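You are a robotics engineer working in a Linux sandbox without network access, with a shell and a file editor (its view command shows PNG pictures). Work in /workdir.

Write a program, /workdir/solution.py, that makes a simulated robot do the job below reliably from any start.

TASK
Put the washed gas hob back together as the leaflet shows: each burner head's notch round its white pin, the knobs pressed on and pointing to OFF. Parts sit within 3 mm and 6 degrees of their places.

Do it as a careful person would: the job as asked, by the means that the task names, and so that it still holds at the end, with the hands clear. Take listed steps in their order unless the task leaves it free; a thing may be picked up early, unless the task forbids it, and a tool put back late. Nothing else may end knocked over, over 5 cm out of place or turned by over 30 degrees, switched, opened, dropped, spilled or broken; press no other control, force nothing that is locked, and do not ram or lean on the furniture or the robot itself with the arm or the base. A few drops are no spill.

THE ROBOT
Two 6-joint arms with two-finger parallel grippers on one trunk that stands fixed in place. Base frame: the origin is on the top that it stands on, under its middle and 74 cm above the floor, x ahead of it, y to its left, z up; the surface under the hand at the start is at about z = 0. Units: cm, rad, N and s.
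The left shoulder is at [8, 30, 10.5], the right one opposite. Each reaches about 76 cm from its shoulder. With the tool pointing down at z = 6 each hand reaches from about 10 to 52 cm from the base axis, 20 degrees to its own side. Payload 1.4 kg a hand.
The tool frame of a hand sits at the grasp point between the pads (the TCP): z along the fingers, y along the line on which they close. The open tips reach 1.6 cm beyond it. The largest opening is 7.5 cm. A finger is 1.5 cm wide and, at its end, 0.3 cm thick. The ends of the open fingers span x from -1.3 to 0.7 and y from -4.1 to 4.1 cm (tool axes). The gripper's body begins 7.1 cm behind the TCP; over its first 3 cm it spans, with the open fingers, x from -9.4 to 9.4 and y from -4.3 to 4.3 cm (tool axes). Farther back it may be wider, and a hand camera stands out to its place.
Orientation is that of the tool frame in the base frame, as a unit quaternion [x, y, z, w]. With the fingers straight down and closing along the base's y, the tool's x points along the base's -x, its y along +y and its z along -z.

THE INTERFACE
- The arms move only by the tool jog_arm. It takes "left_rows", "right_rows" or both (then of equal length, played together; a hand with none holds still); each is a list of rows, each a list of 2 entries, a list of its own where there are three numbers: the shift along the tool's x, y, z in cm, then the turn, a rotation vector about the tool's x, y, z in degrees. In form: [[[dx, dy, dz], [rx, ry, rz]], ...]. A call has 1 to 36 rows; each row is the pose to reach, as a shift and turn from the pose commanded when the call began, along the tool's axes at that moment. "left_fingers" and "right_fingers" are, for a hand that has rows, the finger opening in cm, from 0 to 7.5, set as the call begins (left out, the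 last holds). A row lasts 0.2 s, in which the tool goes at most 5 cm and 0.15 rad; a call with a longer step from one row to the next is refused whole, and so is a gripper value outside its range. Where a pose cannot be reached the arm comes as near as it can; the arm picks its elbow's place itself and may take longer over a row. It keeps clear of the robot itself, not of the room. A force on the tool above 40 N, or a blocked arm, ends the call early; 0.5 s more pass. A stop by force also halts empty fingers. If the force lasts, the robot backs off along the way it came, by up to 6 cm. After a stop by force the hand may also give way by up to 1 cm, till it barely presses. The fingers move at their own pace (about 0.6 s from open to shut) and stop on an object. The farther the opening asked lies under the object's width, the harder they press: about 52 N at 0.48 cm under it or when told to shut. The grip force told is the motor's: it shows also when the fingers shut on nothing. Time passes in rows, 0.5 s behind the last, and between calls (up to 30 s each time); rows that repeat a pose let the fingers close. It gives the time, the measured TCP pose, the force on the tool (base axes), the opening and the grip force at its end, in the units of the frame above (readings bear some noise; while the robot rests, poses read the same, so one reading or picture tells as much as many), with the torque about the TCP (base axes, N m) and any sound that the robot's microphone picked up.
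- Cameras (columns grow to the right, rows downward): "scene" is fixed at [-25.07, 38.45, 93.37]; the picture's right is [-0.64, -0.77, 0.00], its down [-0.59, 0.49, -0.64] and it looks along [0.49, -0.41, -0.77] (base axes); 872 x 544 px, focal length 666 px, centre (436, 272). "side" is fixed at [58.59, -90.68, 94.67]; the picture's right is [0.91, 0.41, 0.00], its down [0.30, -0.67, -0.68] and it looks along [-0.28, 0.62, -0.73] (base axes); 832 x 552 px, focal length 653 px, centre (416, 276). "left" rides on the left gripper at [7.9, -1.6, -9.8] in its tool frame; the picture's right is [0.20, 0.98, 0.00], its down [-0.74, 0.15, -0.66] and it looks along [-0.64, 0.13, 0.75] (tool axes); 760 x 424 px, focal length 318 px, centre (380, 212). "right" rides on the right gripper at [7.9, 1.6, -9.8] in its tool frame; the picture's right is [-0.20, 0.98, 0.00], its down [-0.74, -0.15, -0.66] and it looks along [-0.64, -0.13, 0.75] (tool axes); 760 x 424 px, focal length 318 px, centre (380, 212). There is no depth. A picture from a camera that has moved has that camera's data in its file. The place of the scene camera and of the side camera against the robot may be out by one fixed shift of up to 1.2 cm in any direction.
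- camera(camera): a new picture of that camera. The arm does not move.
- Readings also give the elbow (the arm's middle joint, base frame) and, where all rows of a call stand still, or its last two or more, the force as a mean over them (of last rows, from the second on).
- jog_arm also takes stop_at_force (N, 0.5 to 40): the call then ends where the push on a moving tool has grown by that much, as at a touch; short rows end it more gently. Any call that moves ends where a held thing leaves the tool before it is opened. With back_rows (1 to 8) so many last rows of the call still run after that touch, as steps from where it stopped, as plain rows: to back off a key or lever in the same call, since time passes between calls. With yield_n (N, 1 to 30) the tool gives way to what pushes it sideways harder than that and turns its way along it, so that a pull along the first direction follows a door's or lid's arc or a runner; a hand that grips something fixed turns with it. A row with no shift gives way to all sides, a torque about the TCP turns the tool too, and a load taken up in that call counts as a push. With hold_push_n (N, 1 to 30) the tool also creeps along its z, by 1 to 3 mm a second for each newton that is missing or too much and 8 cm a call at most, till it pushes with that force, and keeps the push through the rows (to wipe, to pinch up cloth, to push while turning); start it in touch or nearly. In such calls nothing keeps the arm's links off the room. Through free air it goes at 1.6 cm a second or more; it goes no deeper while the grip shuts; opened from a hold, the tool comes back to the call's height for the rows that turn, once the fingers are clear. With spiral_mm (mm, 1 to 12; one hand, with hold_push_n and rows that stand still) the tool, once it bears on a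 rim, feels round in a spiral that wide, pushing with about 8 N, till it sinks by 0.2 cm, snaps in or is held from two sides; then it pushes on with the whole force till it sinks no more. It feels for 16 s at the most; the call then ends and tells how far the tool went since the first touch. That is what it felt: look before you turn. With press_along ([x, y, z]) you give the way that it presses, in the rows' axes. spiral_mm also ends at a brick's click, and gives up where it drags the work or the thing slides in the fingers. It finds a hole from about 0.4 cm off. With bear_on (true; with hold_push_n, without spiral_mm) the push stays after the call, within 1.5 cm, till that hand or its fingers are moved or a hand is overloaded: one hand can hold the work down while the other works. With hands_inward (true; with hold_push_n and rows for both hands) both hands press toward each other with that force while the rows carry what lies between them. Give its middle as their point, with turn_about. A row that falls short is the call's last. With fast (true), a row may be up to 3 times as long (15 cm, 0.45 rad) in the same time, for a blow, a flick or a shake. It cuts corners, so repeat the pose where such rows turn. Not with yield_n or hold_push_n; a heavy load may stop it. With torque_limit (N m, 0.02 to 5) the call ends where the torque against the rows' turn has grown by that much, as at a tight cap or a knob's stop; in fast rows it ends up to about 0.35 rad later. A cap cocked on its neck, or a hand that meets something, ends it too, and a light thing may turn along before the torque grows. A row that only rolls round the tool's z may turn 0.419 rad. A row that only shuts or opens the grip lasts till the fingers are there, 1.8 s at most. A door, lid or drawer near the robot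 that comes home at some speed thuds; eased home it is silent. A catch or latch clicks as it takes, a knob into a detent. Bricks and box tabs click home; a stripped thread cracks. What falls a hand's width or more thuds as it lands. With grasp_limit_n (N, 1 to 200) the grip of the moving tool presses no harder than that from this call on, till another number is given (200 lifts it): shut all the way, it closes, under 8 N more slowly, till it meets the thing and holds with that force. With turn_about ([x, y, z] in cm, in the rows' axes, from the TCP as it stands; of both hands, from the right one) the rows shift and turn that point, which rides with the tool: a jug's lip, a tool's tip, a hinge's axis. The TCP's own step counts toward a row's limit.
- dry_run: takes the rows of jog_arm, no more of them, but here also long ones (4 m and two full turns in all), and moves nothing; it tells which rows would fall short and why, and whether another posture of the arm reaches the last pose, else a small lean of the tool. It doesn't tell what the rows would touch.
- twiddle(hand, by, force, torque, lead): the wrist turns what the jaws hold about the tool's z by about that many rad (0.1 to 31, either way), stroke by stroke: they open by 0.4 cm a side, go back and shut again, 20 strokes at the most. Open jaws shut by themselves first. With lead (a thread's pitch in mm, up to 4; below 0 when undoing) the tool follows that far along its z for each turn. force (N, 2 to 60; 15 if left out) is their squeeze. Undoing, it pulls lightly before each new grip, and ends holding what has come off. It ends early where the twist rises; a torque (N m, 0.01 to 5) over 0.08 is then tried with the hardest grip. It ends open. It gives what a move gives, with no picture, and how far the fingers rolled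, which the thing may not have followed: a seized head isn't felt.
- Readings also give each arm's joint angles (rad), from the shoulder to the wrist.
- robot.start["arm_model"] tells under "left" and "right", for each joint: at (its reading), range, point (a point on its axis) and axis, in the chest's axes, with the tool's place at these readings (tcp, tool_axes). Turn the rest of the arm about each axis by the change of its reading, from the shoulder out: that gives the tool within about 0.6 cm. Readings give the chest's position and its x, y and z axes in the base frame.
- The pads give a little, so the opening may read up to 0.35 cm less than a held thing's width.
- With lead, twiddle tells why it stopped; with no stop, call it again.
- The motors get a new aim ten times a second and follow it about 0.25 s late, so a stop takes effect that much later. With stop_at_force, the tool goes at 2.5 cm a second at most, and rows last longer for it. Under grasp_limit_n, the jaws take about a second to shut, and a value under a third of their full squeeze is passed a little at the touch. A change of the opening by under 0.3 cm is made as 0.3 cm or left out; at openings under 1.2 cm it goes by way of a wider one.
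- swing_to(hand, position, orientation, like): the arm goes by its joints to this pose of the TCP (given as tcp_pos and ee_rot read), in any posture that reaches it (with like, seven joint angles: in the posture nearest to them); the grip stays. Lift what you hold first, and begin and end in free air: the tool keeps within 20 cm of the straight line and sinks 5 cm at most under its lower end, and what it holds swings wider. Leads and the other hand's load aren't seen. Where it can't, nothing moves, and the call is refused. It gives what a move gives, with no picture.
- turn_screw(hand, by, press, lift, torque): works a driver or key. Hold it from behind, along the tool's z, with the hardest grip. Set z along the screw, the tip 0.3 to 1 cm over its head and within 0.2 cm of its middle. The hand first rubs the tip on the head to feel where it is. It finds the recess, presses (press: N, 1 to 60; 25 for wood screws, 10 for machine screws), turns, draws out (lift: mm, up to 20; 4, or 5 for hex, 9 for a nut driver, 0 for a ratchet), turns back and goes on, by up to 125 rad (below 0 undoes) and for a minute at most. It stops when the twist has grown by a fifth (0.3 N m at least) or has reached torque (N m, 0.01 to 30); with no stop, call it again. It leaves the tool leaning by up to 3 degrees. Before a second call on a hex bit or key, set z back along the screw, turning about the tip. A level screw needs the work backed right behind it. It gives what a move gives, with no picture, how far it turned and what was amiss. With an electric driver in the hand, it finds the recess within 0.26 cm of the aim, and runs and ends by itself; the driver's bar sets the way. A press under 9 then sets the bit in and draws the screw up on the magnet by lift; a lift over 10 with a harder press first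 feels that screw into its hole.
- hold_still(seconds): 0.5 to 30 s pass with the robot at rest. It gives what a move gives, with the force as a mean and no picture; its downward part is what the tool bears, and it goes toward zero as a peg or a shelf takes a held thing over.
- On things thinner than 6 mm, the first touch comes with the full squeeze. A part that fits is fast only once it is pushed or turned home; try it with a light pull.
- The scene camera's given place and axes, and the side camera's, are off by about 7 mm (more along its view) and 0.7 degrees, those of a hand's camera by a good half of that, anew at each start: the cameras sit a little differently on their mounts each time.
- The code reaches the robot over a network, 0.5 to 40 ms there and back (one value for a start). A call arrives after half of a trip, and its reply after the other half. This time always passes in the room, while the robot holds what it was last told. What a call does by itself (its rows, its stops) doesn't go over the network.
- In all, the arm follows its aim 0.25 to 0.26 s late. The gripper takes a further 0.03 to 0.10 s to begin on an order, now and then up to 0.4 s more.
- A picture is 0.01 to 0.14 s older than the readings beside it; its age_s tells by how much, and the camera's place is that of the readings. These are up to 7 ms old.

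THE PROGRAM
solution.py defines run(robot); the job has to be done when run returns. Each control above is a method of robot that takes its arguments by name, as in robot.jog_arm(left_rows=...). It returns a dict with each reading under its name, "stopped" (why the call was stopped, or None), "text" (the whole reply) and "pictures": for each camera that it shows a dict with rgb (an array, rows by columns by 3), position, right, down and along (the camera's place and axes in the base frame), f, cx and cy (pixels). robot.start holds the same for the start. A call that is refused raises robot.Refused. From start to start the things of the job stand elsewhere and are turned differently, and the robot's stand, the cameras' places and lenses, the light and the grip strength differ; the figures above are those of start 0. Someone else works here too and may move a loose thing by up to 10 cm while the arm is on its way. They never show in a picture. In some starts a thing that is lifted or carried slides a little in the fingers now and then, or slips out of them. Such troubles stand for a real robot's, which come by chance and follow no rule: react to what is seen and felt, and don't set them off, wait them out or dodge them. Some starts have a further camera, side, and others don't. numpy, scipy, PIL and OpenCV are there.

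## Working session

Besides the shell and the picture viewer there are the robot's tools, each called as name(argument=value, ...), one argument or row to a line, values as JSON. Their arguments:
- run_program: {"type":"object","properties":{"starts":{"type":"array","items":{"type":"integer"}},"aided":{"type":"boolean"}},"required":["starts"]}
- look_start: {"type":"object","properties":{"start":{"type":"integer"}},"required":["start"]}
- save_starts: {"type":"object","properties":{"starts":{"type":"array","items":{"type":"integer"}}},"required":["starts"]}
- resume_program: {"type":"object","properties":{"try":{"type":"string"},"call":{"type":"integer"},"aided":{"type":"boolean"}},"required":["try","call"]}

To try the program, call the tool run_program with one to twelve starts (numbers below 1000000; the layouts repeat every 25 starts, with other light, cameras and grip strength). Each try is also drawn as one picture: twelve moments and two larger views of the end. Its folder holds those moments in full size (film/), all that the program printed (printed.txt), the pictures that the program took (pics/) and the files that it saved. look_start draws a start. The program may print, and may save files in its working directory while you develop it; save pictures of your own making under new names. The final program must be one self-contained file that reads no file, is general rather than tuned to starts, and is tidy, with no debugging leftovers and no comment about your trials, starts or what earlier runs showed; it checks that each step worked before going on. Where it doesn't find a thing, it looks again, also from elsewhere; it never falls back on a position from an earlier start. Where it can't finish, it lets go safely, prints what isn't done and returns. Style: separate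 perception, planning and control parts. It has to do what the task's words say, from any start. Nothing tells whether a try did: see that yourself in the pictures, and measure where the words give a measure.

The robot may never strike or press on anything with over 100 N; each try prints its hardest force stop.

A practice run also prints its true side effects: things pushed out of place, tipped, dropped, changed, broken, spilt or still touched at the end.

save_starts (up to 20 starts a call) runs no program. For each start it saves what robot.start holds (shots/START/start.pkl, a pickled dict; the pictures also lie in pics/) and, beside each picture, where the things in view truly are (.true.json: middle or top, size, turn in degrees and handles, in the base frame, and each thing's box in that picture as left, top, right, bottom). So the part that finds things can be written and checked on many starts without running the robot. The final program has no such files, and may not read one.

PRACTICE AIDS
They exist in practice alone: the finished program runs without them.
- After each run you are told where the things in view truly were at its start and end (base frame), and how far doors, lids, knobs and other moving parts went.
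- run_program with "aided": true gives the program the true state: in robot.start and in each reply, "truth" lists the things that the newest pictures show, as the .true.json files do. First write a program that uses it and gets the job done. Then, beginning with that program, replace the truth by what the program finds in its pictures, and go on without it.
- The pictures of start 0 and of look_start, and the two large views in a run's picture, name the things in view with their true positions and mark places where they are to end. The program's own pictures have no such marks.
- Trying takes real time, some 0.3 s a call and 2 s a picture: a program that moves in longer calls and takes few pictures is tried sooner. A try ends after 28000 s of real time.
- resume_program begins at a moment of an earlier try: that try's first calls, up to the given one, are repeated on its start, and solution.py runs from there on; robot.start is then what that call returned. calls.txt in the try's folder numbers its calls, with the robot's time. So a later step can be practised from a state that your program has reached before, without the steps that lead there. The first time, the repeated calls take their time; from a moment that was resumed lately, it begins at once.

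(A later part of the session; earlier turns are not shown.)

```bash
cd /workdir/dev; cat p7_plan.py
```

```text
# ======================================================================================
# Planning: clearances, paths, grasps and places to look from
# ======================================================================================

TALLEST = 6.3


def finger_spheres(opening):
    """Spheres (x, y, z, radius) in the tool's frame that outline both fingers, and what their backs sweep as they shut."""
    levels, points, r = np.array(FINGER_LEVELS[::-1]), [], 0.13
    for k, z in enumerate((FINGER_TIP - r, 0.2, -1.4, -3.3, -5.3, -0.6, -2.35, -4.3)):
        back, front, outer = (np.interp(z, levels[:, 0], levels[:, column]) for column in (1, 2, 4))
        outer += opening / 2 - r
        points += [(x, outer, z) for x in np.linspace(back + r, front - r, 3 if k < 5 else 1)]
        points += [(back + r, y, z) for y in np.arange(outer - 1, max(opening / 2 - 1, 0), -1) if z < -1]
    return np.array([(x, sign * y, z, r) for x, y, z in points for sign in (1, -1)])


def load_spheres(kind, held):
    """Spheres in the tool's frame that outline a held part."""
    a = np.linspace(0, 2 * np.pi, 16, endpoint=False)
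    low = {"head": HEAD_BOTTOM, "cap": CAP_BOTTOM}.get(kind.family, 0)
    rings = ((kind.radius, low), (kind.radius, kind.height), (kind.radius / 2, 0))
    points = np.concatenate([np.c_[r * np.cos(a), r * np.sin(a), 0 * a + z] for r, z in rings])
    return np.c_[apply(held, points), np.zeros(len(points))]


class Planner:
    """Plans for one arm among obstacles, each a shape with its pose."""

    PALM_SPHERES = np.array([(x, y, -9.4, 3.0) for x in (-7, -2) for y in (-3.5, 0, 3.5)]
                            + [(8.5, 1.2, -10.8, 3.1), (8.5, -1.2, -10.8, 3.1), (4, 0, -13, 2.4)])
    MARGIN, WEIGHTS = 2.0, (1, 1, 1, 0.4, 0.3, 0.2)

    def __init__(self, arm, obstacles, opening=7.5, load=None):
        self.arm, self.obstacles, self.opening = arm, obstacles, opening
        self.load = np.zeros((0, 4)) if load is None else load_spheres(*load)
        self.spheres = np.r_[finger_spheres(opening), self.PALM_SPHERES, self.load]
        self.bounds = arm.low + (0.05, 0.05, 0.44, 0.05, 0.05, 0.05), arm.high - 0.05  # the elbow stays bent on the way

    def distance(self, points):
        """From each point to the nearest obstacle or the table."""
        return np.min([points[..., 2]] + [shape.distance(T, points) for shape, T in self.obstacles], axis=0)

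    def clearances(self, q):
        """How far the arm and its load stay from the obstacles, from the table and from the robot itself."""
        links, radii = link_spheres(self.arm.links(q))
        points = np.concatenate([carried(self.arm.tool(q), self.spheres), links], -2)
        radii = np.r_[self.spheres[:, 3], radii]
        return ((self.distance(points) - radii).min(-1), (points[..., 2] - radii).min(-1),
                self.arm.leeway(q, self.opening, self.load))

    def rate(self, T, least=0.12):
        """What it costs to hold the tool at these poses: more the tighter it gets, and inf if it can't be done."""
        q, stretch = self.arm.solve(T)
        room = self.arm.room(q)
        able = (stretch > 0.7) & (room > 0.06)
        cost = np.full(able.shape, np.inf)
        if able.any():
            clear, height, own = self.clearances(q[able])
            clear = np.where(clear < height - 1e-6, clear, np.maximum(clear, 3))
            soft = 2 * np.exp(-clear / 0.6) + 3 * np.exp(-np.maximum(clear, 0) / 0.2)
            soft += 6 * np.exp(-own / 0.8) + 2 * np.exp(-room[able] / 0.1)
            soft += 3 * np.exp(-stretch[able] / 2.5) + 0.05 * np.square(q[able][:, 4:]).sum(1)
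            cost[able] = np.where((clear > least) & (height > 0.05) & (own > 0), soft, np.inf)
        return cost

    def _vias(self, start, goal):
        """Raised postures to pass through, each with what it costs."""
        vias = []
        for like, out, up in itertools.product((start, goal, (start + goal) / 2), range(12, 37, 6), range(21, 38, 4)):
            shoulder, elbow, stretch = self.arm.bend(out, up)
            pitch = like[1:4].sum() - shoulder - elbow
            kept = min(pitch, self.arm.high[3] - 0.1)
            if stretch > 2:
                vias.append([like[0], shoulder, elbow, kept, *like[4:], 0.02 * up + 2 * (pitch - kept)])
        vias = np.array(vias)
        vias = vias[(vias[:, :6] == np.clip(vias[:, :6], *self.bounds)).all(1)]
        return vias[:, :6], vias[:, 6]

    def path(self, start, goal):
        """Postures to pass through in straight joint moves, or None. It keeps low, yet above whatever may lie about."""
        ends = np.array([start, goal])
        tips, (clear, height, own) = self.arm.tool(ends)[:, :3, 3], self.clearances(ends)

        def lack(q):
            offsets = self.arm.tool(q)[..., None, :3, 3] - tips
            away, aside = norm(offsets), np.maximum(norm(offsets[..., :2]) - 3, 0)
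            needs = (np.minimum(self.MARGIN, (clear - 0.2 + 0.15 * away).min(-1)),
                     np.minimum(TALLEST + 1, (height - 0.5 + 0.35 * aside).min(-1)),
                     np.minimum(1.2, (own - 0.3 + 0.1 * away).min(-1)))
            return np.subtract(needs, self.clearances(q)).max(0)

        def free(a, b):
            return lack(np.linspace(a, b, int(np.abs(b - a).max() / 0.035) + 2)).max() <= 0

        return self._route(start, goal, lack, free) or self._detour(start, goal, lack, free)

    def _route(self, start, goal, lack, free):
        """The shortest free way that is straight or leads through raised postures."""
        vias, tolls = self._vias(start, goal)
        usable = lack(vias) <= 0
        nodes = np.r_[[start, goal], vias[usable]]
        costs = norm((nodes[:, None] - nodes) * self.WEIGHTS) + np.r_[0.1, 0.1, tolls[usable]]
        is_free = functools.cache(lambda i, j: free(nodes[i], nodes[j]))
        for _ in range(200):
            route, before = [1], dijkstra(costs, indices=0, return_predecessors=True)[1]
            if before[1] < 0:
                break
            while route[0]:
                route.insert(0, before[route[0]])
            blocked = [leg for leg in zip(route, route[1:]) if not is_free(*leg)]
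            if not blocked:
                return list(nodes[route[1:]])
            costs[tuple(zip(*blocked))] = np.inf
        return None

    def _detour(self, start, goal, lack, free):
        """Bends the straight way at four points, by trial and error, till it is free."""
        draws, best = np.random.default_rng(0), np.linspace(start, goal, 6)[None]
        spread = np.outer((0, 1, 1, 1, 1, 0), (0.1, 0.25, 0.25, 0.25, 0.2, 0.3))
        for _ in range(30):
            ways = draws.normal(best.mean(0), spread, (40, 6, 6))
            ways[:, 1:-1] = np.clip(ways[:, 1:-1], *self.bounds)
            ways = np.r_[best[:2], ways]
            lengths = norm(np.diff(ways, axis=1) * self.WEIGHTS)
            lacks = np.maximum(lack(np.linspace(ways[:, :-1], ways[:, 1:], 7)[1:]) + 0.15, 0)
            best = ways[np.argsort((lacks.mean(0) + lacks.max(0) + 0.3 * np.square(lengths)).sum(1))[:7]]
            if all(free(*leg) for leg in zip(best[0], best[0, 1:])):
                return list(best[0, 1:])
            spread = 0.6 * spread + 0.4 * best.std(0)
        return None

    def lookouts(self):
        """Postures from which the hand's camera overlooks the table."""
        grid = itertools.product(range(-135, 136, 15), (17, 23, 30, 37, 45), (12, 17, 24), (-15, 0, 15, 30), range(-90, 91, 45))
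        azimuth, out, z, lean, aside = np.array(list(grid), float).T
        at = self.arm.base + np.c_[out * np.cos(rad(azimuth)), out * np.sin(rad(azimuth)), z]
        q, stretch = self.arm.solve(poses(at, tool_axes(rad(azimuth + aside), rad(lean))))
        q = q[(stretch > 3) & (self.arm.room(q) > 0.12)]
        clear, height, own = self.clearances(q)
        return q[(clear > 3.5) & (height > TALLEST + 3) & (own > 2)]


def prospect(cameras, points):
    """How well each of these hand camera poses shows each point, from 0 to 1, fingers allowed for."""
    sight = points - cameras[:, None, :3, 3]
    right, down, along = np.moveaxis(sight @ cameras[:, :3, :3], -1, 0)
    framed = (np.abs(right) < along) & (down > -0.58 * along) & (down < 0.55 * along)
    framed &= (down < 0.03 * along) | (np.abs(right) > 0.6 * along)
    return framed * np.clip((-sight[..., 2] / norm(sight) - 0.35) / 0.3, 0, 1) * np.minimum(1, 30 / norm(sight))


class Hold:
    """A way to hold a part: the tool's pose in the part's frame, and what speaks against it.

    The fingers shut across `heading` on the upright line through `at`, and reach down to the height `tip`.
    If they come `askew` to that, the part swings into line as they shut.
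    """

    def __init__(self, at, heading, lean, tip, width, opening, cost, seats=True, askew=0.0):
        axes = tool_axes(heading + askew, rad(lean))
        self.heading, self.swing, self.away = heading, flat(*at, 0, askew) @ flat(-at[0], -at[1]), UP
        corners = np.array([(x, 0, FINGER_TIP) for x in FINGER_LEVELS[0][1:3]]) @ axes.T
        contact = axes @ (0.07 + 0.35 * np.clip(lean / 20, -1, 1), 0, FINGER_TIP)
        self.tool = pose((at[0] - contact[0], at[1] - contact[1], tip - corners[:, 2].min()), axes)
        self.width, self.opening, self.cost = width, opening, cost + ((lean - 5) / 28) ** 2
        self.seating_cost = (max(0, lean - 25) / 10) ** 2 if seats else np.inf


def holds(kind):
    """All ways to hold a kind of part. The dearer ones open less, or take it higher, for where there is little room."""
    leans, family, R = range(-30, 41, 5), kind.family, kind.radius
    if family == "ring":
        return [Hold((0, side * (R - 0.12)), 0, lean, 0.55, 0.24, 2.2, 0) for side in (1, -1) for lean in leans]
    if family == "cap":
        return [Hold((0, 0), 0, lean, 0.62, 2 * R, min(7.5, 2 * R + gap), cost)
                for gap, cost in ((2, 0), (0.9, 1.5)) for lean in leans]
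    if family == "head":
        return [Hold((0, 0), rad(180 + aside + back), lean, tip, 2 * R, min(7.5, 2 * R + gap),
                     cost + (aside / 70) ** 2 + back / 180)
                for gap, tip, cost in ((2, 1.35, 0), (0.9, 1.75, 2)) for aside in range(-56, 57, 8) for back in (0, 180)
                for lean in leans]
    if family == "knob":
        ways = ((0, 1.7, 3.1, 0), (0, 2.0, 2.1, 1.5), (0.7, 2.0, 2.1, 3), (-0.7, 2.0, 2.1, 3))
        return ([Hold((along, 0), heading, lean, tip, 1.1, opening, cost)
                 for along, tip, opening, cost in ways for heading in (0, np.pi) for lean in leans]
                + [Hold((0, 0), rad(heading), lean, 0.4, 3.45, 5.2, 3, False) for heading in range(0, 360, 15) for lean in leans])
    return [Hold((out, 0), rad(back), lean, 4.9, 0.73, 2.8, (out - 3.2) / 2 + abs(askew) / 4 + (back == 0) / 4,
                 not askew, rad(askew))
            for out in (3.2, 5.2) for back in (0, 180) for askew in (0, -12, 12, -24, 24) for lean in range(-25, 61, 5)]


def symmetries(kind):
    """The turns about its axis that leave a part as it is."""
    return poses(np.zeros(3), turns(2, np.arange(0, 2 * np.pi - 1e-6, kind.period or rad(10))))


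HOLDS = {kind: holds(kind) for kind in KINDS}


def rate_holds(arm, obstacles, kind, T, rise, chosen=None):
    """For each hold of a part at T: the least cost of it there and `rise` above, and the part's pose that gives it."""
    options, frames = HOLDS[kind], T @ symmetries(kind)
    chosen = np.ones(len(options), bool) if chosen is None else chosen
    costs = np.full((len(options), len(frames)), np.inf)
    for opening in {hold.opening for hold in options}:
        rows = np.flatnonzero(chosen & [hold.opening == opening for hold in options])
        if len(rows):
            planner = Planner(arm, obstacles, opening)
            tools = frames @ np.array([options[i].tool for i in rows])[:, None]
            raised = poses(tools[..., :3, 3] + rise * T[:3, 2], tools[..., :3, :3])
            costs[rows] = planner.rate(tools) + planner.rate(raised)
    return costs.min(1), frames[costs.argmin(1)]


class Seat:
    """A part's place on the hob. `under` is the seat of a part that it may drag round as it goes on."""

    # For each family: the heights it is carried to and lined up at, that of the rim it has to pass, the one under
    # which it is in, and the degrees it is canted by on the way in (below 0 if it goes round the rim, not into it).
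    ENTRIES = {"ring": (4.4, 1.1, 0.44, 0.25, -3), "head": (2.8, 1.7, 1.17, 0.3, 6), "cap": (2.4, 1.15, 0.66, 0.42, 6),
               "support": (6.3, 2.4, 1.73, 0.5, -2.5), "knob": (2.8, 1.5, 1.0, 0.45, 0)}

    def __init__(self, name, kind, at, z=0.0, yaw=0.0, under=None):
        self.name, self.kind, self.pose, self.under = name, kind, flat(*at, z, rad(yaw)), under
        self.high, self.low, self.rim, self.entered, self.cant = self.ENTRIES[kind.family]

    def fits(self, off, slack=0.15):
        """Whether a part that is off its place by this pose sits right.

        All but a support are centred by their seat. That one has to be within 1.5 mm of the middle, and the slack.
        """
        return (norm(off[:2, 3]) < (0.15 + slack if self.kind is SUPPORT else 0.3) and -0.35 < off[2, 3] < 0.22
                and tilt_of(off) < rad(2.4 if self.kind.radius > 5 else 4.5) and abs(yaw_of(off)) < rad(4))

    def settled(self, off):
        """Where in its seat a part most likely lies that is seen to be off it by this pose."""
        return flat(*off[:2, 3] * (0.8 if self.kind is SUPPORT else 0.3), 0, yaw_of(off))

    def way_in(self, heading):
        """Poses, from the seat, that work a part in though it is a few millimetres off.

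        It comes down canted and to one side, so that its lower edge dips past the rim. It is drawn across till
        that edge meets the wall, which centres it, and is then righted.
        """
        along = turn((0, 0, heading))[:, 0]
        stages = ((-0.3, self.low, 1), (-0.3, self.rim - 0.1, 1), (0.55, self.rim - 0.3, 1), (0.3, 0.1, 0.3), (0, -0.15, 0))
        return np.array([pose(aside * along + z * UP, turn(np.cross(UP, along) * rad(self.cant) * share))
                         for aside, z, share in stages])


HEAD_SEATS = {size: Seat(f"the {size} burner head", HEADS[size], at, CUP_TOP - HEAD_BOTTOM, 180) for size, at in BURNERS.items()}
STEPS = [[Seat(f"the {size} burner's spill ring", RING, at) for size, at in BURNERS.items()],
         *([seat] for seat in HEAD_SEATS.values()),
         *([Seat(f"the {size} burner cap", CAPS[size], at, CAP_SEAT, under=HEAD_SEATS[size])] for size, at in BURNERS.items()),
         [Seat(f"the {size} burner's pan support", SUPPORT, at, yaw=45) for size, at in BURNERS.items()],
         [Seat(f"the {side} knob", KNOB, at, 0.27) for side, at in zip(("left", "right"), SPINDLES)]]
PICK_RISE = 4.0


def parked(hand):
    """The posture in which an arm waits, drawn in and turned outwards."""
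    return np.array([rad(40) * np.sign(hand.nominal.base[1]), -0.7, 0.62, 1.35, 0, 0])


def obstacles(scene, hand, without=None):
    """What a hand has to keep clear of while the other arm waits."""
    waiting = next(scene.arm(other).body(parked(other), pad=1.5) for other in scene.hands.values() if other is not hand)
    return scene.things(without) + [(STANDS, scene.hob.pose), (WALL, scene.hob.pose), (waiting, np.eye(4)), (MAST, np.eye(4))]


def planner_for(scene, hand, opening=None, without=None):
    load = (hand.load, hand.held) if hand.load else None
    return Planner(scene.arm(hand), obstacles(scene, hand, without), hand.opening if opening is None else opening, load)


def outlooks(scene, hand):
    """Postures from which a hand overlooks the table, and its camera's poses there."""
    arm = scene.arm(hand)
    postures = Planner(arm, obstacles(scene, hand) + [(BACKDROP, scene.hob.pose)]).lookouts()
    return postures, arm.tool(postures) @ hand.mount


def exposure(scene, camera, part):
    """The share of a part's rim that nothing known hides from a camera."""
    a = np.linspace(0, 2 * np.pi, 12, endpoint=False)
    rays = apply(part.pose, np.c_[np.cos(a), np.sin(a), 0 * a] * part.kind.radius + 0.3 * UP) - camera[:3, 3]
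    return np.all([shape.entry(T, camera[:3, 3], rays) > 1 for shape, T in scene.things(part, False)], axis=0).mean()


def close_looks(scene, part, busy):
    """Hands and postures to look at a part from close by, the best first. `busy` is the hand last in use."""
    grid = itertools.product(rad(range(0, 360, 20)), rad(range(-20, 51, 10)), (0, 3.5, 7, 11, 15), (9, 11.5, 15))
    heading, lean, short, z = np.array(list(grid)).T
    middle, options = part.pose[:3, 3], []
    rim = middle + turns(2, rad(range(0, 360, 60)))[:, 0] * (part.kind.radius + 1)
    tools = poses(middle + np.c_[-short * np.cos(heading), -short * np.sin(heading), z], tool_axes(heading, lean))
    for hand in scene.hands.values():
        planner, cameras = planner_for(scene, hand, 7.5), tools @ hand.mount
        postures, worth = planner.arm.solve(tools)[0], prospect(cameras, np.r_[rim, [middle] * 3]).mean(1)
        costs = planner.rate(tools, least=1.5) + (hand is not busy) + 0.15 * norm(postures - hand.q)
        costs += np.where(worth > 0.3, 6 * (1 - worth) + 0.3 * norm(cameras[:, :3, 3] - middle), np.inf)
        options += [(costs[i] + 6 * (1 - exposure(scene, cameras[i], part)), hand, postures[i])
                    for i in np.argsort(costs)[:25] if np.isfinite(costs[i])]
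    return [option[1:] for option in sorted(options, key=lambda option: option[0])]


class Grasp:
    """A plan to take a part that lies at `origin` with a hold, and to bring it to `goal`."""

    def __init__(self, hand, hold, origin, goal, cost):
        self.hand, self.hold, self.origin, self.goal, self.cost = hand, hold, origin, goal, cost


def failure_costs(hand, tools, failed):
    """For each column of tool poses, a cost for being like those that have failed before."""
    unlike = [np.square((tools - T)[..., :3, :] * (2, 2, 2, 0.3)).sum((2, 3)) for other, T in failed if other is hand]
    return 3 * sum((np.exp(-each).sum(0) for each in unlike), np.zeros(tools.shape[1]))


class Ratings:
    """What all holds of a part cost for a hand, with the part at one place."""

    def __init__(self, scene, hand, part, T, rise, chosen=None):
        self.hand, self.holds = hand, HOLDS[part.kind]
        self.costs, self.frames = rate_holds(scene.arm(hand), obstacles(scene, hand, part), part.kind, T, rise, chosen)
        self.able = np.isfinite(self.costs)

    @classmethod
    def at_seat(cls, scene, hand, part, seat, chosen=None):
        ratings = cls(scene, hand, part, scene.hob.pose @ seat.pose, seat.high, chosen)
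        ratings.costs += [hold.seating_cost for hold in ratings.holds]
        ratings.able = np.isfinite(ratings.costs)
        if seat.kind is KNOB:  # to press it on, the arm is sent well beyond its posture
            arm = scene.arm(hand)
            q = arm.solve(ratings.frames @ np.array([hold.tool for hold in ratings.holds]))[0]
            leeway = arm.leeway(q + arm.effort(q, (0, 0, 3), -25), 1.1, np.zeros((0, 4)))
            ratings.costs += 9 * np.exp(-np.maximum(leeway, 0))
        return ratings

    def least(self):
        return self.costs.min()

    def best(self, count):
        """Marks the cheapest holds."""
        costs = self.costs + [hold.cost for hold in self.holds]
        return self.able & (costs <= np.sort(costs)[:count][-1])

    def towards(self, there, failed=()):
        """The best grasp from here to there."""
        costs = self.costs + there.costs + [hold.cost for hold in self.holds]
        tools = np.array([self.frames, there.frames]) @ np.array([hold.tool for hold in self.holds])
        costs += failure_costs(self.hand, tools, failed)
        i = costs.argmin()
        return Grasp(self.hand, self.holds[i], self.frames[i], there.frames[i], costs[i])


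def remoteness(scene, parts, seats):
    """A cost for how far the hand that is nearest to one of these parts has to reach to one of these seats."""
    bases = [min((hand.nominal.base for hand in scene.hands.values()), key=lambda base: norm(base - part.pose[:3, 3]))
             for part in parts]
    return min((max(0, norm((scene.hob.pose @ seat.pose)[:3, 3] - base) - 42) / 5 for base in bases for seat in seats), default=0)


def plan_direct(scene, part, seats, busy, failed):
    """The best grasp that brings a part straight to one of the seats, and that seat. It thinks of the part's twin, too."""
    twins = [other for other in scene.parts(part.kind) if other is not part][:1]
    left_over = {seat: remoteness(scene, twins, [other for other in seats if other is not seat]) for seat in seats}
    options = []
    for hand in scene.hands.values():
        here = Ratings(scene, hand, part, part.pose, PICK_RISE)
        for seat in seats:
            options.append((here.towards(Ratings.at_seat(scene, hand, part, seat, here.able), failed), seat))
    return min(options, key=lambda option: option[0].cost + 0.4 * (option[0].hand is not busy) + left_over[option[1]])


def plan_twist(scene, seat, busy, failed):
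    """The best grasp of a part that is to stay in its seat."""
    ratings = [Ratings.at_seat(scene, hand, Thing(Estimate(), seat.kind), seat) for hand in scene.hands.values()]
    return min((each.towards(each, failed) for each in ratings), key=lambda grasp: grasp.cost + (grasp.hand is not busy))


def free_spots(scene, kind, hands, near, without=None, margin=2.5):
    """Bare spots on the table that these hands reach at ease, the best first."""
    spots = np.array(list(itertools.product(np.arange(14, 50, 3.0), np.arange(-60, 61, 3.0), [0.5])))
    spots = spots[scene.on_table(spots)]
    room = np.min([shape.distance(T, spots) for shape, T in obstacles(scene, hands[0], without)], axis=0) - kind.radius
    strain = np.mean([np.square((norm(spots - hand.nominal.base) - 31) / 7) for hand in hands], axis=0)
    x, y, _ = apply(inv(scene.hob.pose), spots).T
    room = np.min([room, x - TABLE_FRONT - kind.radius, TABLE_SIDE - np.abs(y) - kind.radius], axis=0)
    rank = np.where(room > margin, strain + 6 / np.maximum(room, 1) + norm(spots - near) / 30, np.inf)
    while np.isfinite(rank.min()):
        spot, bare = spots[rank.argmin()], scene.is_bare(spots[rank.argmin()], kind.radius + 1.5)
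        rank[norm(spots - spot) < (7 if bare else 1)] = np.inf
        if bare:
            yield spot


def plan_relays(scene, part, seats, failed):
    """Grasps that bring a part to a spot on the table from which it can go to a seat, each with the cost of both legs."""
    kind, hands = part.kind, list(scene.hands.values())
    first = min((Ratings(scene, hand, part, part.pose, PICK_RISE) for hand in hands), key=Ratings.least)
    lasts = [min((Ratings.at_seat(scene, hand, part, seat) for seat in seats), key=Ratings.least) for hand in hands]
    for last in sorted(lasts, key=lambda each: each.least() + (each.hand is not first.hand)):
        spots = free_spots(scene, kind, [first.hand, last.hand], part.pose[:3, 3], part)
        for spot in itertools.islice(spots, 8 if first.able.any() and last.able.any() else 0):
            options = []
            for yaw in np.arange(0, kind.period or 1e-3, rad(30)):
                T = flat(*spot[:2], 0, yaw)
                there = first.towards(Ratings(scene, first.hand, part, T, PICK_RISE, first.best(60)), failed)
                onward = Ratings(scene, last.hand, part, T, PICK_RISE, last.best(60)).towards(last)
                options.append((there, there.cost + onward.cost))
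            grasp, cost = min(options, key=lambda option: option[1])
            if np.isfinite(cost):
                yield grasp, cost


def toppled_holds(part):
    """Ways to hold a toppled part round its waist, with the fingers shutting along a level line."""
    kind, T = part.kind, part.pose
    (x, y, z), width = apply(T, kind.waist), 2 * kind.radius - 0.05
    across = np.arctan2(T[1, 2], T[0, 2]) + rad(range(0, 360, 20 if tilt_of(T) > rad(165) else 180))
    for heading, lean in itertools.product(across, range(-45, 46, 5)):
        hold = Hold((x, y), heading, lean, max(0.17, z - 0.9), width, min(7.5, width + 2), 0)
        hold.tool, hold.away, hold.cost = inv(T) @ hold.tool, T[2, :3], (lean / 28) ** 2
        yield hold


def turnings(kind, hold, spheres):
    """The poses over the table to which a held part can be turned by leaning the hand, each with its cost."""
    for lean in range(-70, 71, 5):
        T = kind.lying(tool_axes(hold.heading, rad(lean)) @ hold.tool[:3, :3].T)
        fall = max(0.15, 0.5 - (carried(T @ hold.tool, spheres)[:, 2] - spheres[:, 3]).min())
        tilt = np.degrees(tilt_of(T))
        yield hold.cost + tilt / 6 + 8 * (tilt > 80) + 1.5 * fall + (lean / 40) ** 2, shifted(T, fall * UP)


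def plan_righting(scene, part, hand, failed):
    """The best grasp that turns a toppled part as far upright as the hand can, and lets it go low over a bare spot.

    Where it may well fall back, it is left to face so that the next try gets farther.
    """
    kind, options, best = part.kind, list(toppled_holds(part)), Grasp(hand, None, None, None, np.inf)
    planner = Planner(scene.arm(hand), obstacles(scene, hand, part), options[0].opening)
    spots = list(itertools.islice(free_spots(scene, kind, [hand], part.pose[:3, 3], part, 4), 3))
    frames = np.array([flat(*spot[:2], 0, rad(yaw)) for spot in spots for yaw in range(0, 360, 15)])
    tools, ways = np.array([hold.tool for hold in options]), [list(turnings(kind, hold, planner.spheres)) for hold in options]

    def rate(T):
        return planner.rate(T) + planner.rate(poses(T[..., :3, 3] + PICK_RISE * UP, T[..., :3, :3]))

    takes = rate(part.pose @ tools) + failure_costs(hand, part.pose @ tools[None], failed)
    if not spots or np.isinf(takes.min()):
        return best
    again = rate(frames[:, None] @ kind.lying(part.pose[:3, :3]) @ tools) + [min(way[0] for way in each) for each in ways]
    choices = [(take + cost, hold, T) for take, hold, each in zip(takes, options, ways) for cost, T in each]
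    for cost, hold, T in sorted(choices, key=lambda choice: choice[0])[:150]:
        if cost < best.cost:
            total = cost + rate(frames @ T @ hold.tool) + (again.min(1) if tilt_of(T) > rad(45) else 0)
            if total.min() < best.cost:
                best = Grasp(hand, hold, part.pose, frames[total.argmin()] @ T, total.min())
    return best


def like(period, T, planned):
    """The pose T of a part, turned about its axis by whole periods (by anything if 0) to be nearest the planned one."""
    extra = yaw_of(inv(planned) @ T)
    return T @ flat(0, 0, 0, (wrap(extra, period) if period else 0) - extra)
```

```bash
cd /workdir/dev; sed -n 150,172p p5_map.py; echo ...; sed -n 268,339p p5_map.py; grep -n '^def \|^class \|^# [A-Z]' p3_fit.py p4_kin.py p5_map.py
```

```text
        own, others = (each.fit.edges[0].agreement().sum() for each in (self, other))
        return self.score > other.score + 0.06 and own > 1.08 * others

    def shows(self, *tags):
        """Whether enough of these edges should be in the picture to judge by."""
        return self.fit.edges[0].tagged(*tags).sum() > 7

    def merit(self):
        merit = self.score + self.agreement("mark", "notch") / 4 + self.shows("spigot") * (self.agreement("spigot") - 0.45) / 3
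        facing = unit(inv(self.seen)[:3, 3])[2]
        if self.thing.kind.family == "cap" and abs(facing) > 0.2:
            merit -= 0.3 * (self.is_smooth(CAP_RIM if facing > 0 else CAP_BOTTOM) != (facing > 0))
        return merit

    def is_smooth(self, z):
        """Whether the thing's face at this height shows no dark line, such as a spigot casts."""
        around = turns(2, rad(range(0, 360, 6)))[:, 0]
        points = apply(self.seen, np.concatenate([r * around for r in np.arange(0.2, self.thing.kind.radius - 0.9, 0.1)]) + z * UP)
        points = points[self.view.in_sight(points, self.targets[0].others(self.fit.x))]
        level = np.log(self.view.grey + 20)
        dip = cv2.GaussianBlur(level, (0, 0), 2) - cv2.GaussianBlur(level, (0, 0), 0.8)
        return not len(points) or np.quantile(self.view.read(self.view.pixels(points), dip), 0.99) < 0.125

...
        return found[:most]

    def hobs(self):
        """The likeliest poses of the hob, the best first."""
        if not self.grid.size:
            return []
        edges = self.edges(HOB_TOP, 0.1)
        burners = [self.circles([*HOB.circles, (1.9 if size == "large" else 1.3, CUP_TOP, CUP_TOP, 1),
                                 (1.4 if size == "large" else 0.8, CUP_TOP, CUP_TOP, 1)], False, HOB_TOP) for size in BURNERS]
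        found = []
        for yaw in rad(np.arange(-90, 91, 2.0)):
            axes, total = turn((0, 0, yaw))[:2, :2], 0
            for k in (0, 1):
                layer = self.facing(edges, yaw + k * np.pi / 2, False)
                along = np.linspace(-0.95, 0.95, 16)[:, None] * HOB_HALF[1 - k] * axes[:, 1 - k]
                side = sum(self.fetch(layer, offset) for offset in along) / 16
                total = total + sum(self.fetch(side, sign * HOB_HALF[k] * axes[:, k]) for sign in (1, -1))
            total = total + 2 * sum(self.fetch(layer, axes @ at) for layer, at in zip(burners, BURNERS.values()))
            found += [(score, *at, yaw) for score, at in self.peaks(total, 1.0, 2)]
        distinct = []
        for _, x, y, yaw in sorted(found, reverse=True):
            if all(np.hypot(x - T[0, 3], y - T[1, 3]) + 20 * abs(yaw - yaw_of(T)) > 3 for T in distinct):
                distinct.append(flat(x, y, HOB_TOP, yaw))
        return distinct[:5]


def likely_turns(view, kind, seen, hiding=()):
    """The turns about its own axis that lay a part's details best on the picture."""
    step = rad({"head": 2, "support": 5, "knob": 10}[kind.family])
    angles = np.arange(0, kind.period - 1e-6, step)
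    scores = []
    for angle in angles:
        agreement = Edges(view, kind.shape, seen @ flat(0, 0, 0, angle), hiding, TURNED_TAGS).measure(3).agreement(1.5)
        scores.append(agreement.sum() / (len(agreement) + 3))
    scores = np.array(scores)
    peaks = np.flatnonzero((scores >= np.roll(scores, 1)) & (scores >= np.roll(scores, -1)))
    return angles[peaks[np.argsort(-scores[peaks])[:3]]]


def examine(view, thing, T, hiding):
    """Fits a part that is about at T and turned anyhow about its axis. Returns the sighting that its guess is left at."""
    kind = thing.kind
    sighting = Sighting(view, thing.near(T, 3.0), hiding=hiding, tags=ROUND_TAGS, start=T)
    if not kind.period or sighting.score < 0.3 or kind.family == "head" and sighting.resolution < SHARP:
        return sighting
    options = [sighting.pose @ flat(0, 0, 0, angle) for angle in likely_turns(view, kind, sighting.seen, hiding)]
    options += [T] if kind is SUPPORT else []
    trials = [Sighting(view, thing.near(option, 3.0), hiding=hiding, start=option) for option in options]
    best = int(np.argmax([trial.merit() for trial in trials]))
    thing.near(options[best], 3.0)
    return trials[best]


def fallen_poses(kind, askew):
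    """How a part may lie on the ground after a fall; if `askew`, also where something props it up."""
    tilts = (0, *kind.topples, 14, 32) if askew else (0, *kind.topples)
    return [shifted(kind.lying(turn((0, 0, rad(heading))) @ turn((rad(tilt), 0, 0))), -0.7 * UP * (tilt in (14, 32)))
            for tilt in tilts for heading in range(0, 360, 360 if tilt % 180 == 0 else 30 if tilt > 32 else 45)]


def likely_poses(view, camera, kind, poses, reach):
    """Shifts these poses of a part by up to `reach` to where its outline best matches a view. Gives the best first."""
    bare, found = copy.copy(view), []
    bare.blockers = []
    for T in poses:
        seen = inv(camera) @ T
        edges = Edges(bare, kind.shape, seen, tags=ROUND_TAGS)
        if len(edges.at) > 0.6 * edges.total:
            shift, share = best_shift([edges], reach * view.f / seen[2, 3])
            ray = camera[:3, :3] @ view.rays(view.pixels(seen[None, :3, 3]) + shift)[0]
            found.append((share, pose(camera[:3, 3] + ray * (T - camera)[2, 3] / min(ray[2], -0.1), T[:3, :3])))
    return [T for share, T in sorted(found, key=lambda each: -each[0]) if share > 0.4]
p3_fit.py:2:# Perception: fitting shapes to pictures
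p3_fit.py:8:class View:
p3_fit.py:70:class Edges:
p3_fit.py:162:class Target:
p3_fit.py:173:class Fit:
p3_fit.py:205:def best_shift(edges, reach):
p4_kin.py:2:# The arms' kinematics
p4_kin.py:8:def turns(axis, angles):
p4_kin.py:20:def poses(positions, rotations):
p4_kin.py:26:def tool_axes(heading, lean):
p4_kin.py:31:def carried(T, spheres):
p4_kin.py:36:def link_spheres(links):
p4_kin.py:42:class Arm:
p5_map.py:2:# Perception: where the things are, and how the cameras and arms err
p5_map.py:6:class Estimate:
p5_map.py:30:class Thing:
p5_map.py:81:class Sighting:
p5_map.py:214:class Plan:
p5_map.py:294:def likely_turns(view, kind, seen, hiding=()):
p5_map.py:307:def examine(view, thing, T, hiding):
p5_map.py:321:def fallen_poses(kind, askew):
p5_map.py:328:def likely_poses(view, camera, kind, poses, reach):
```

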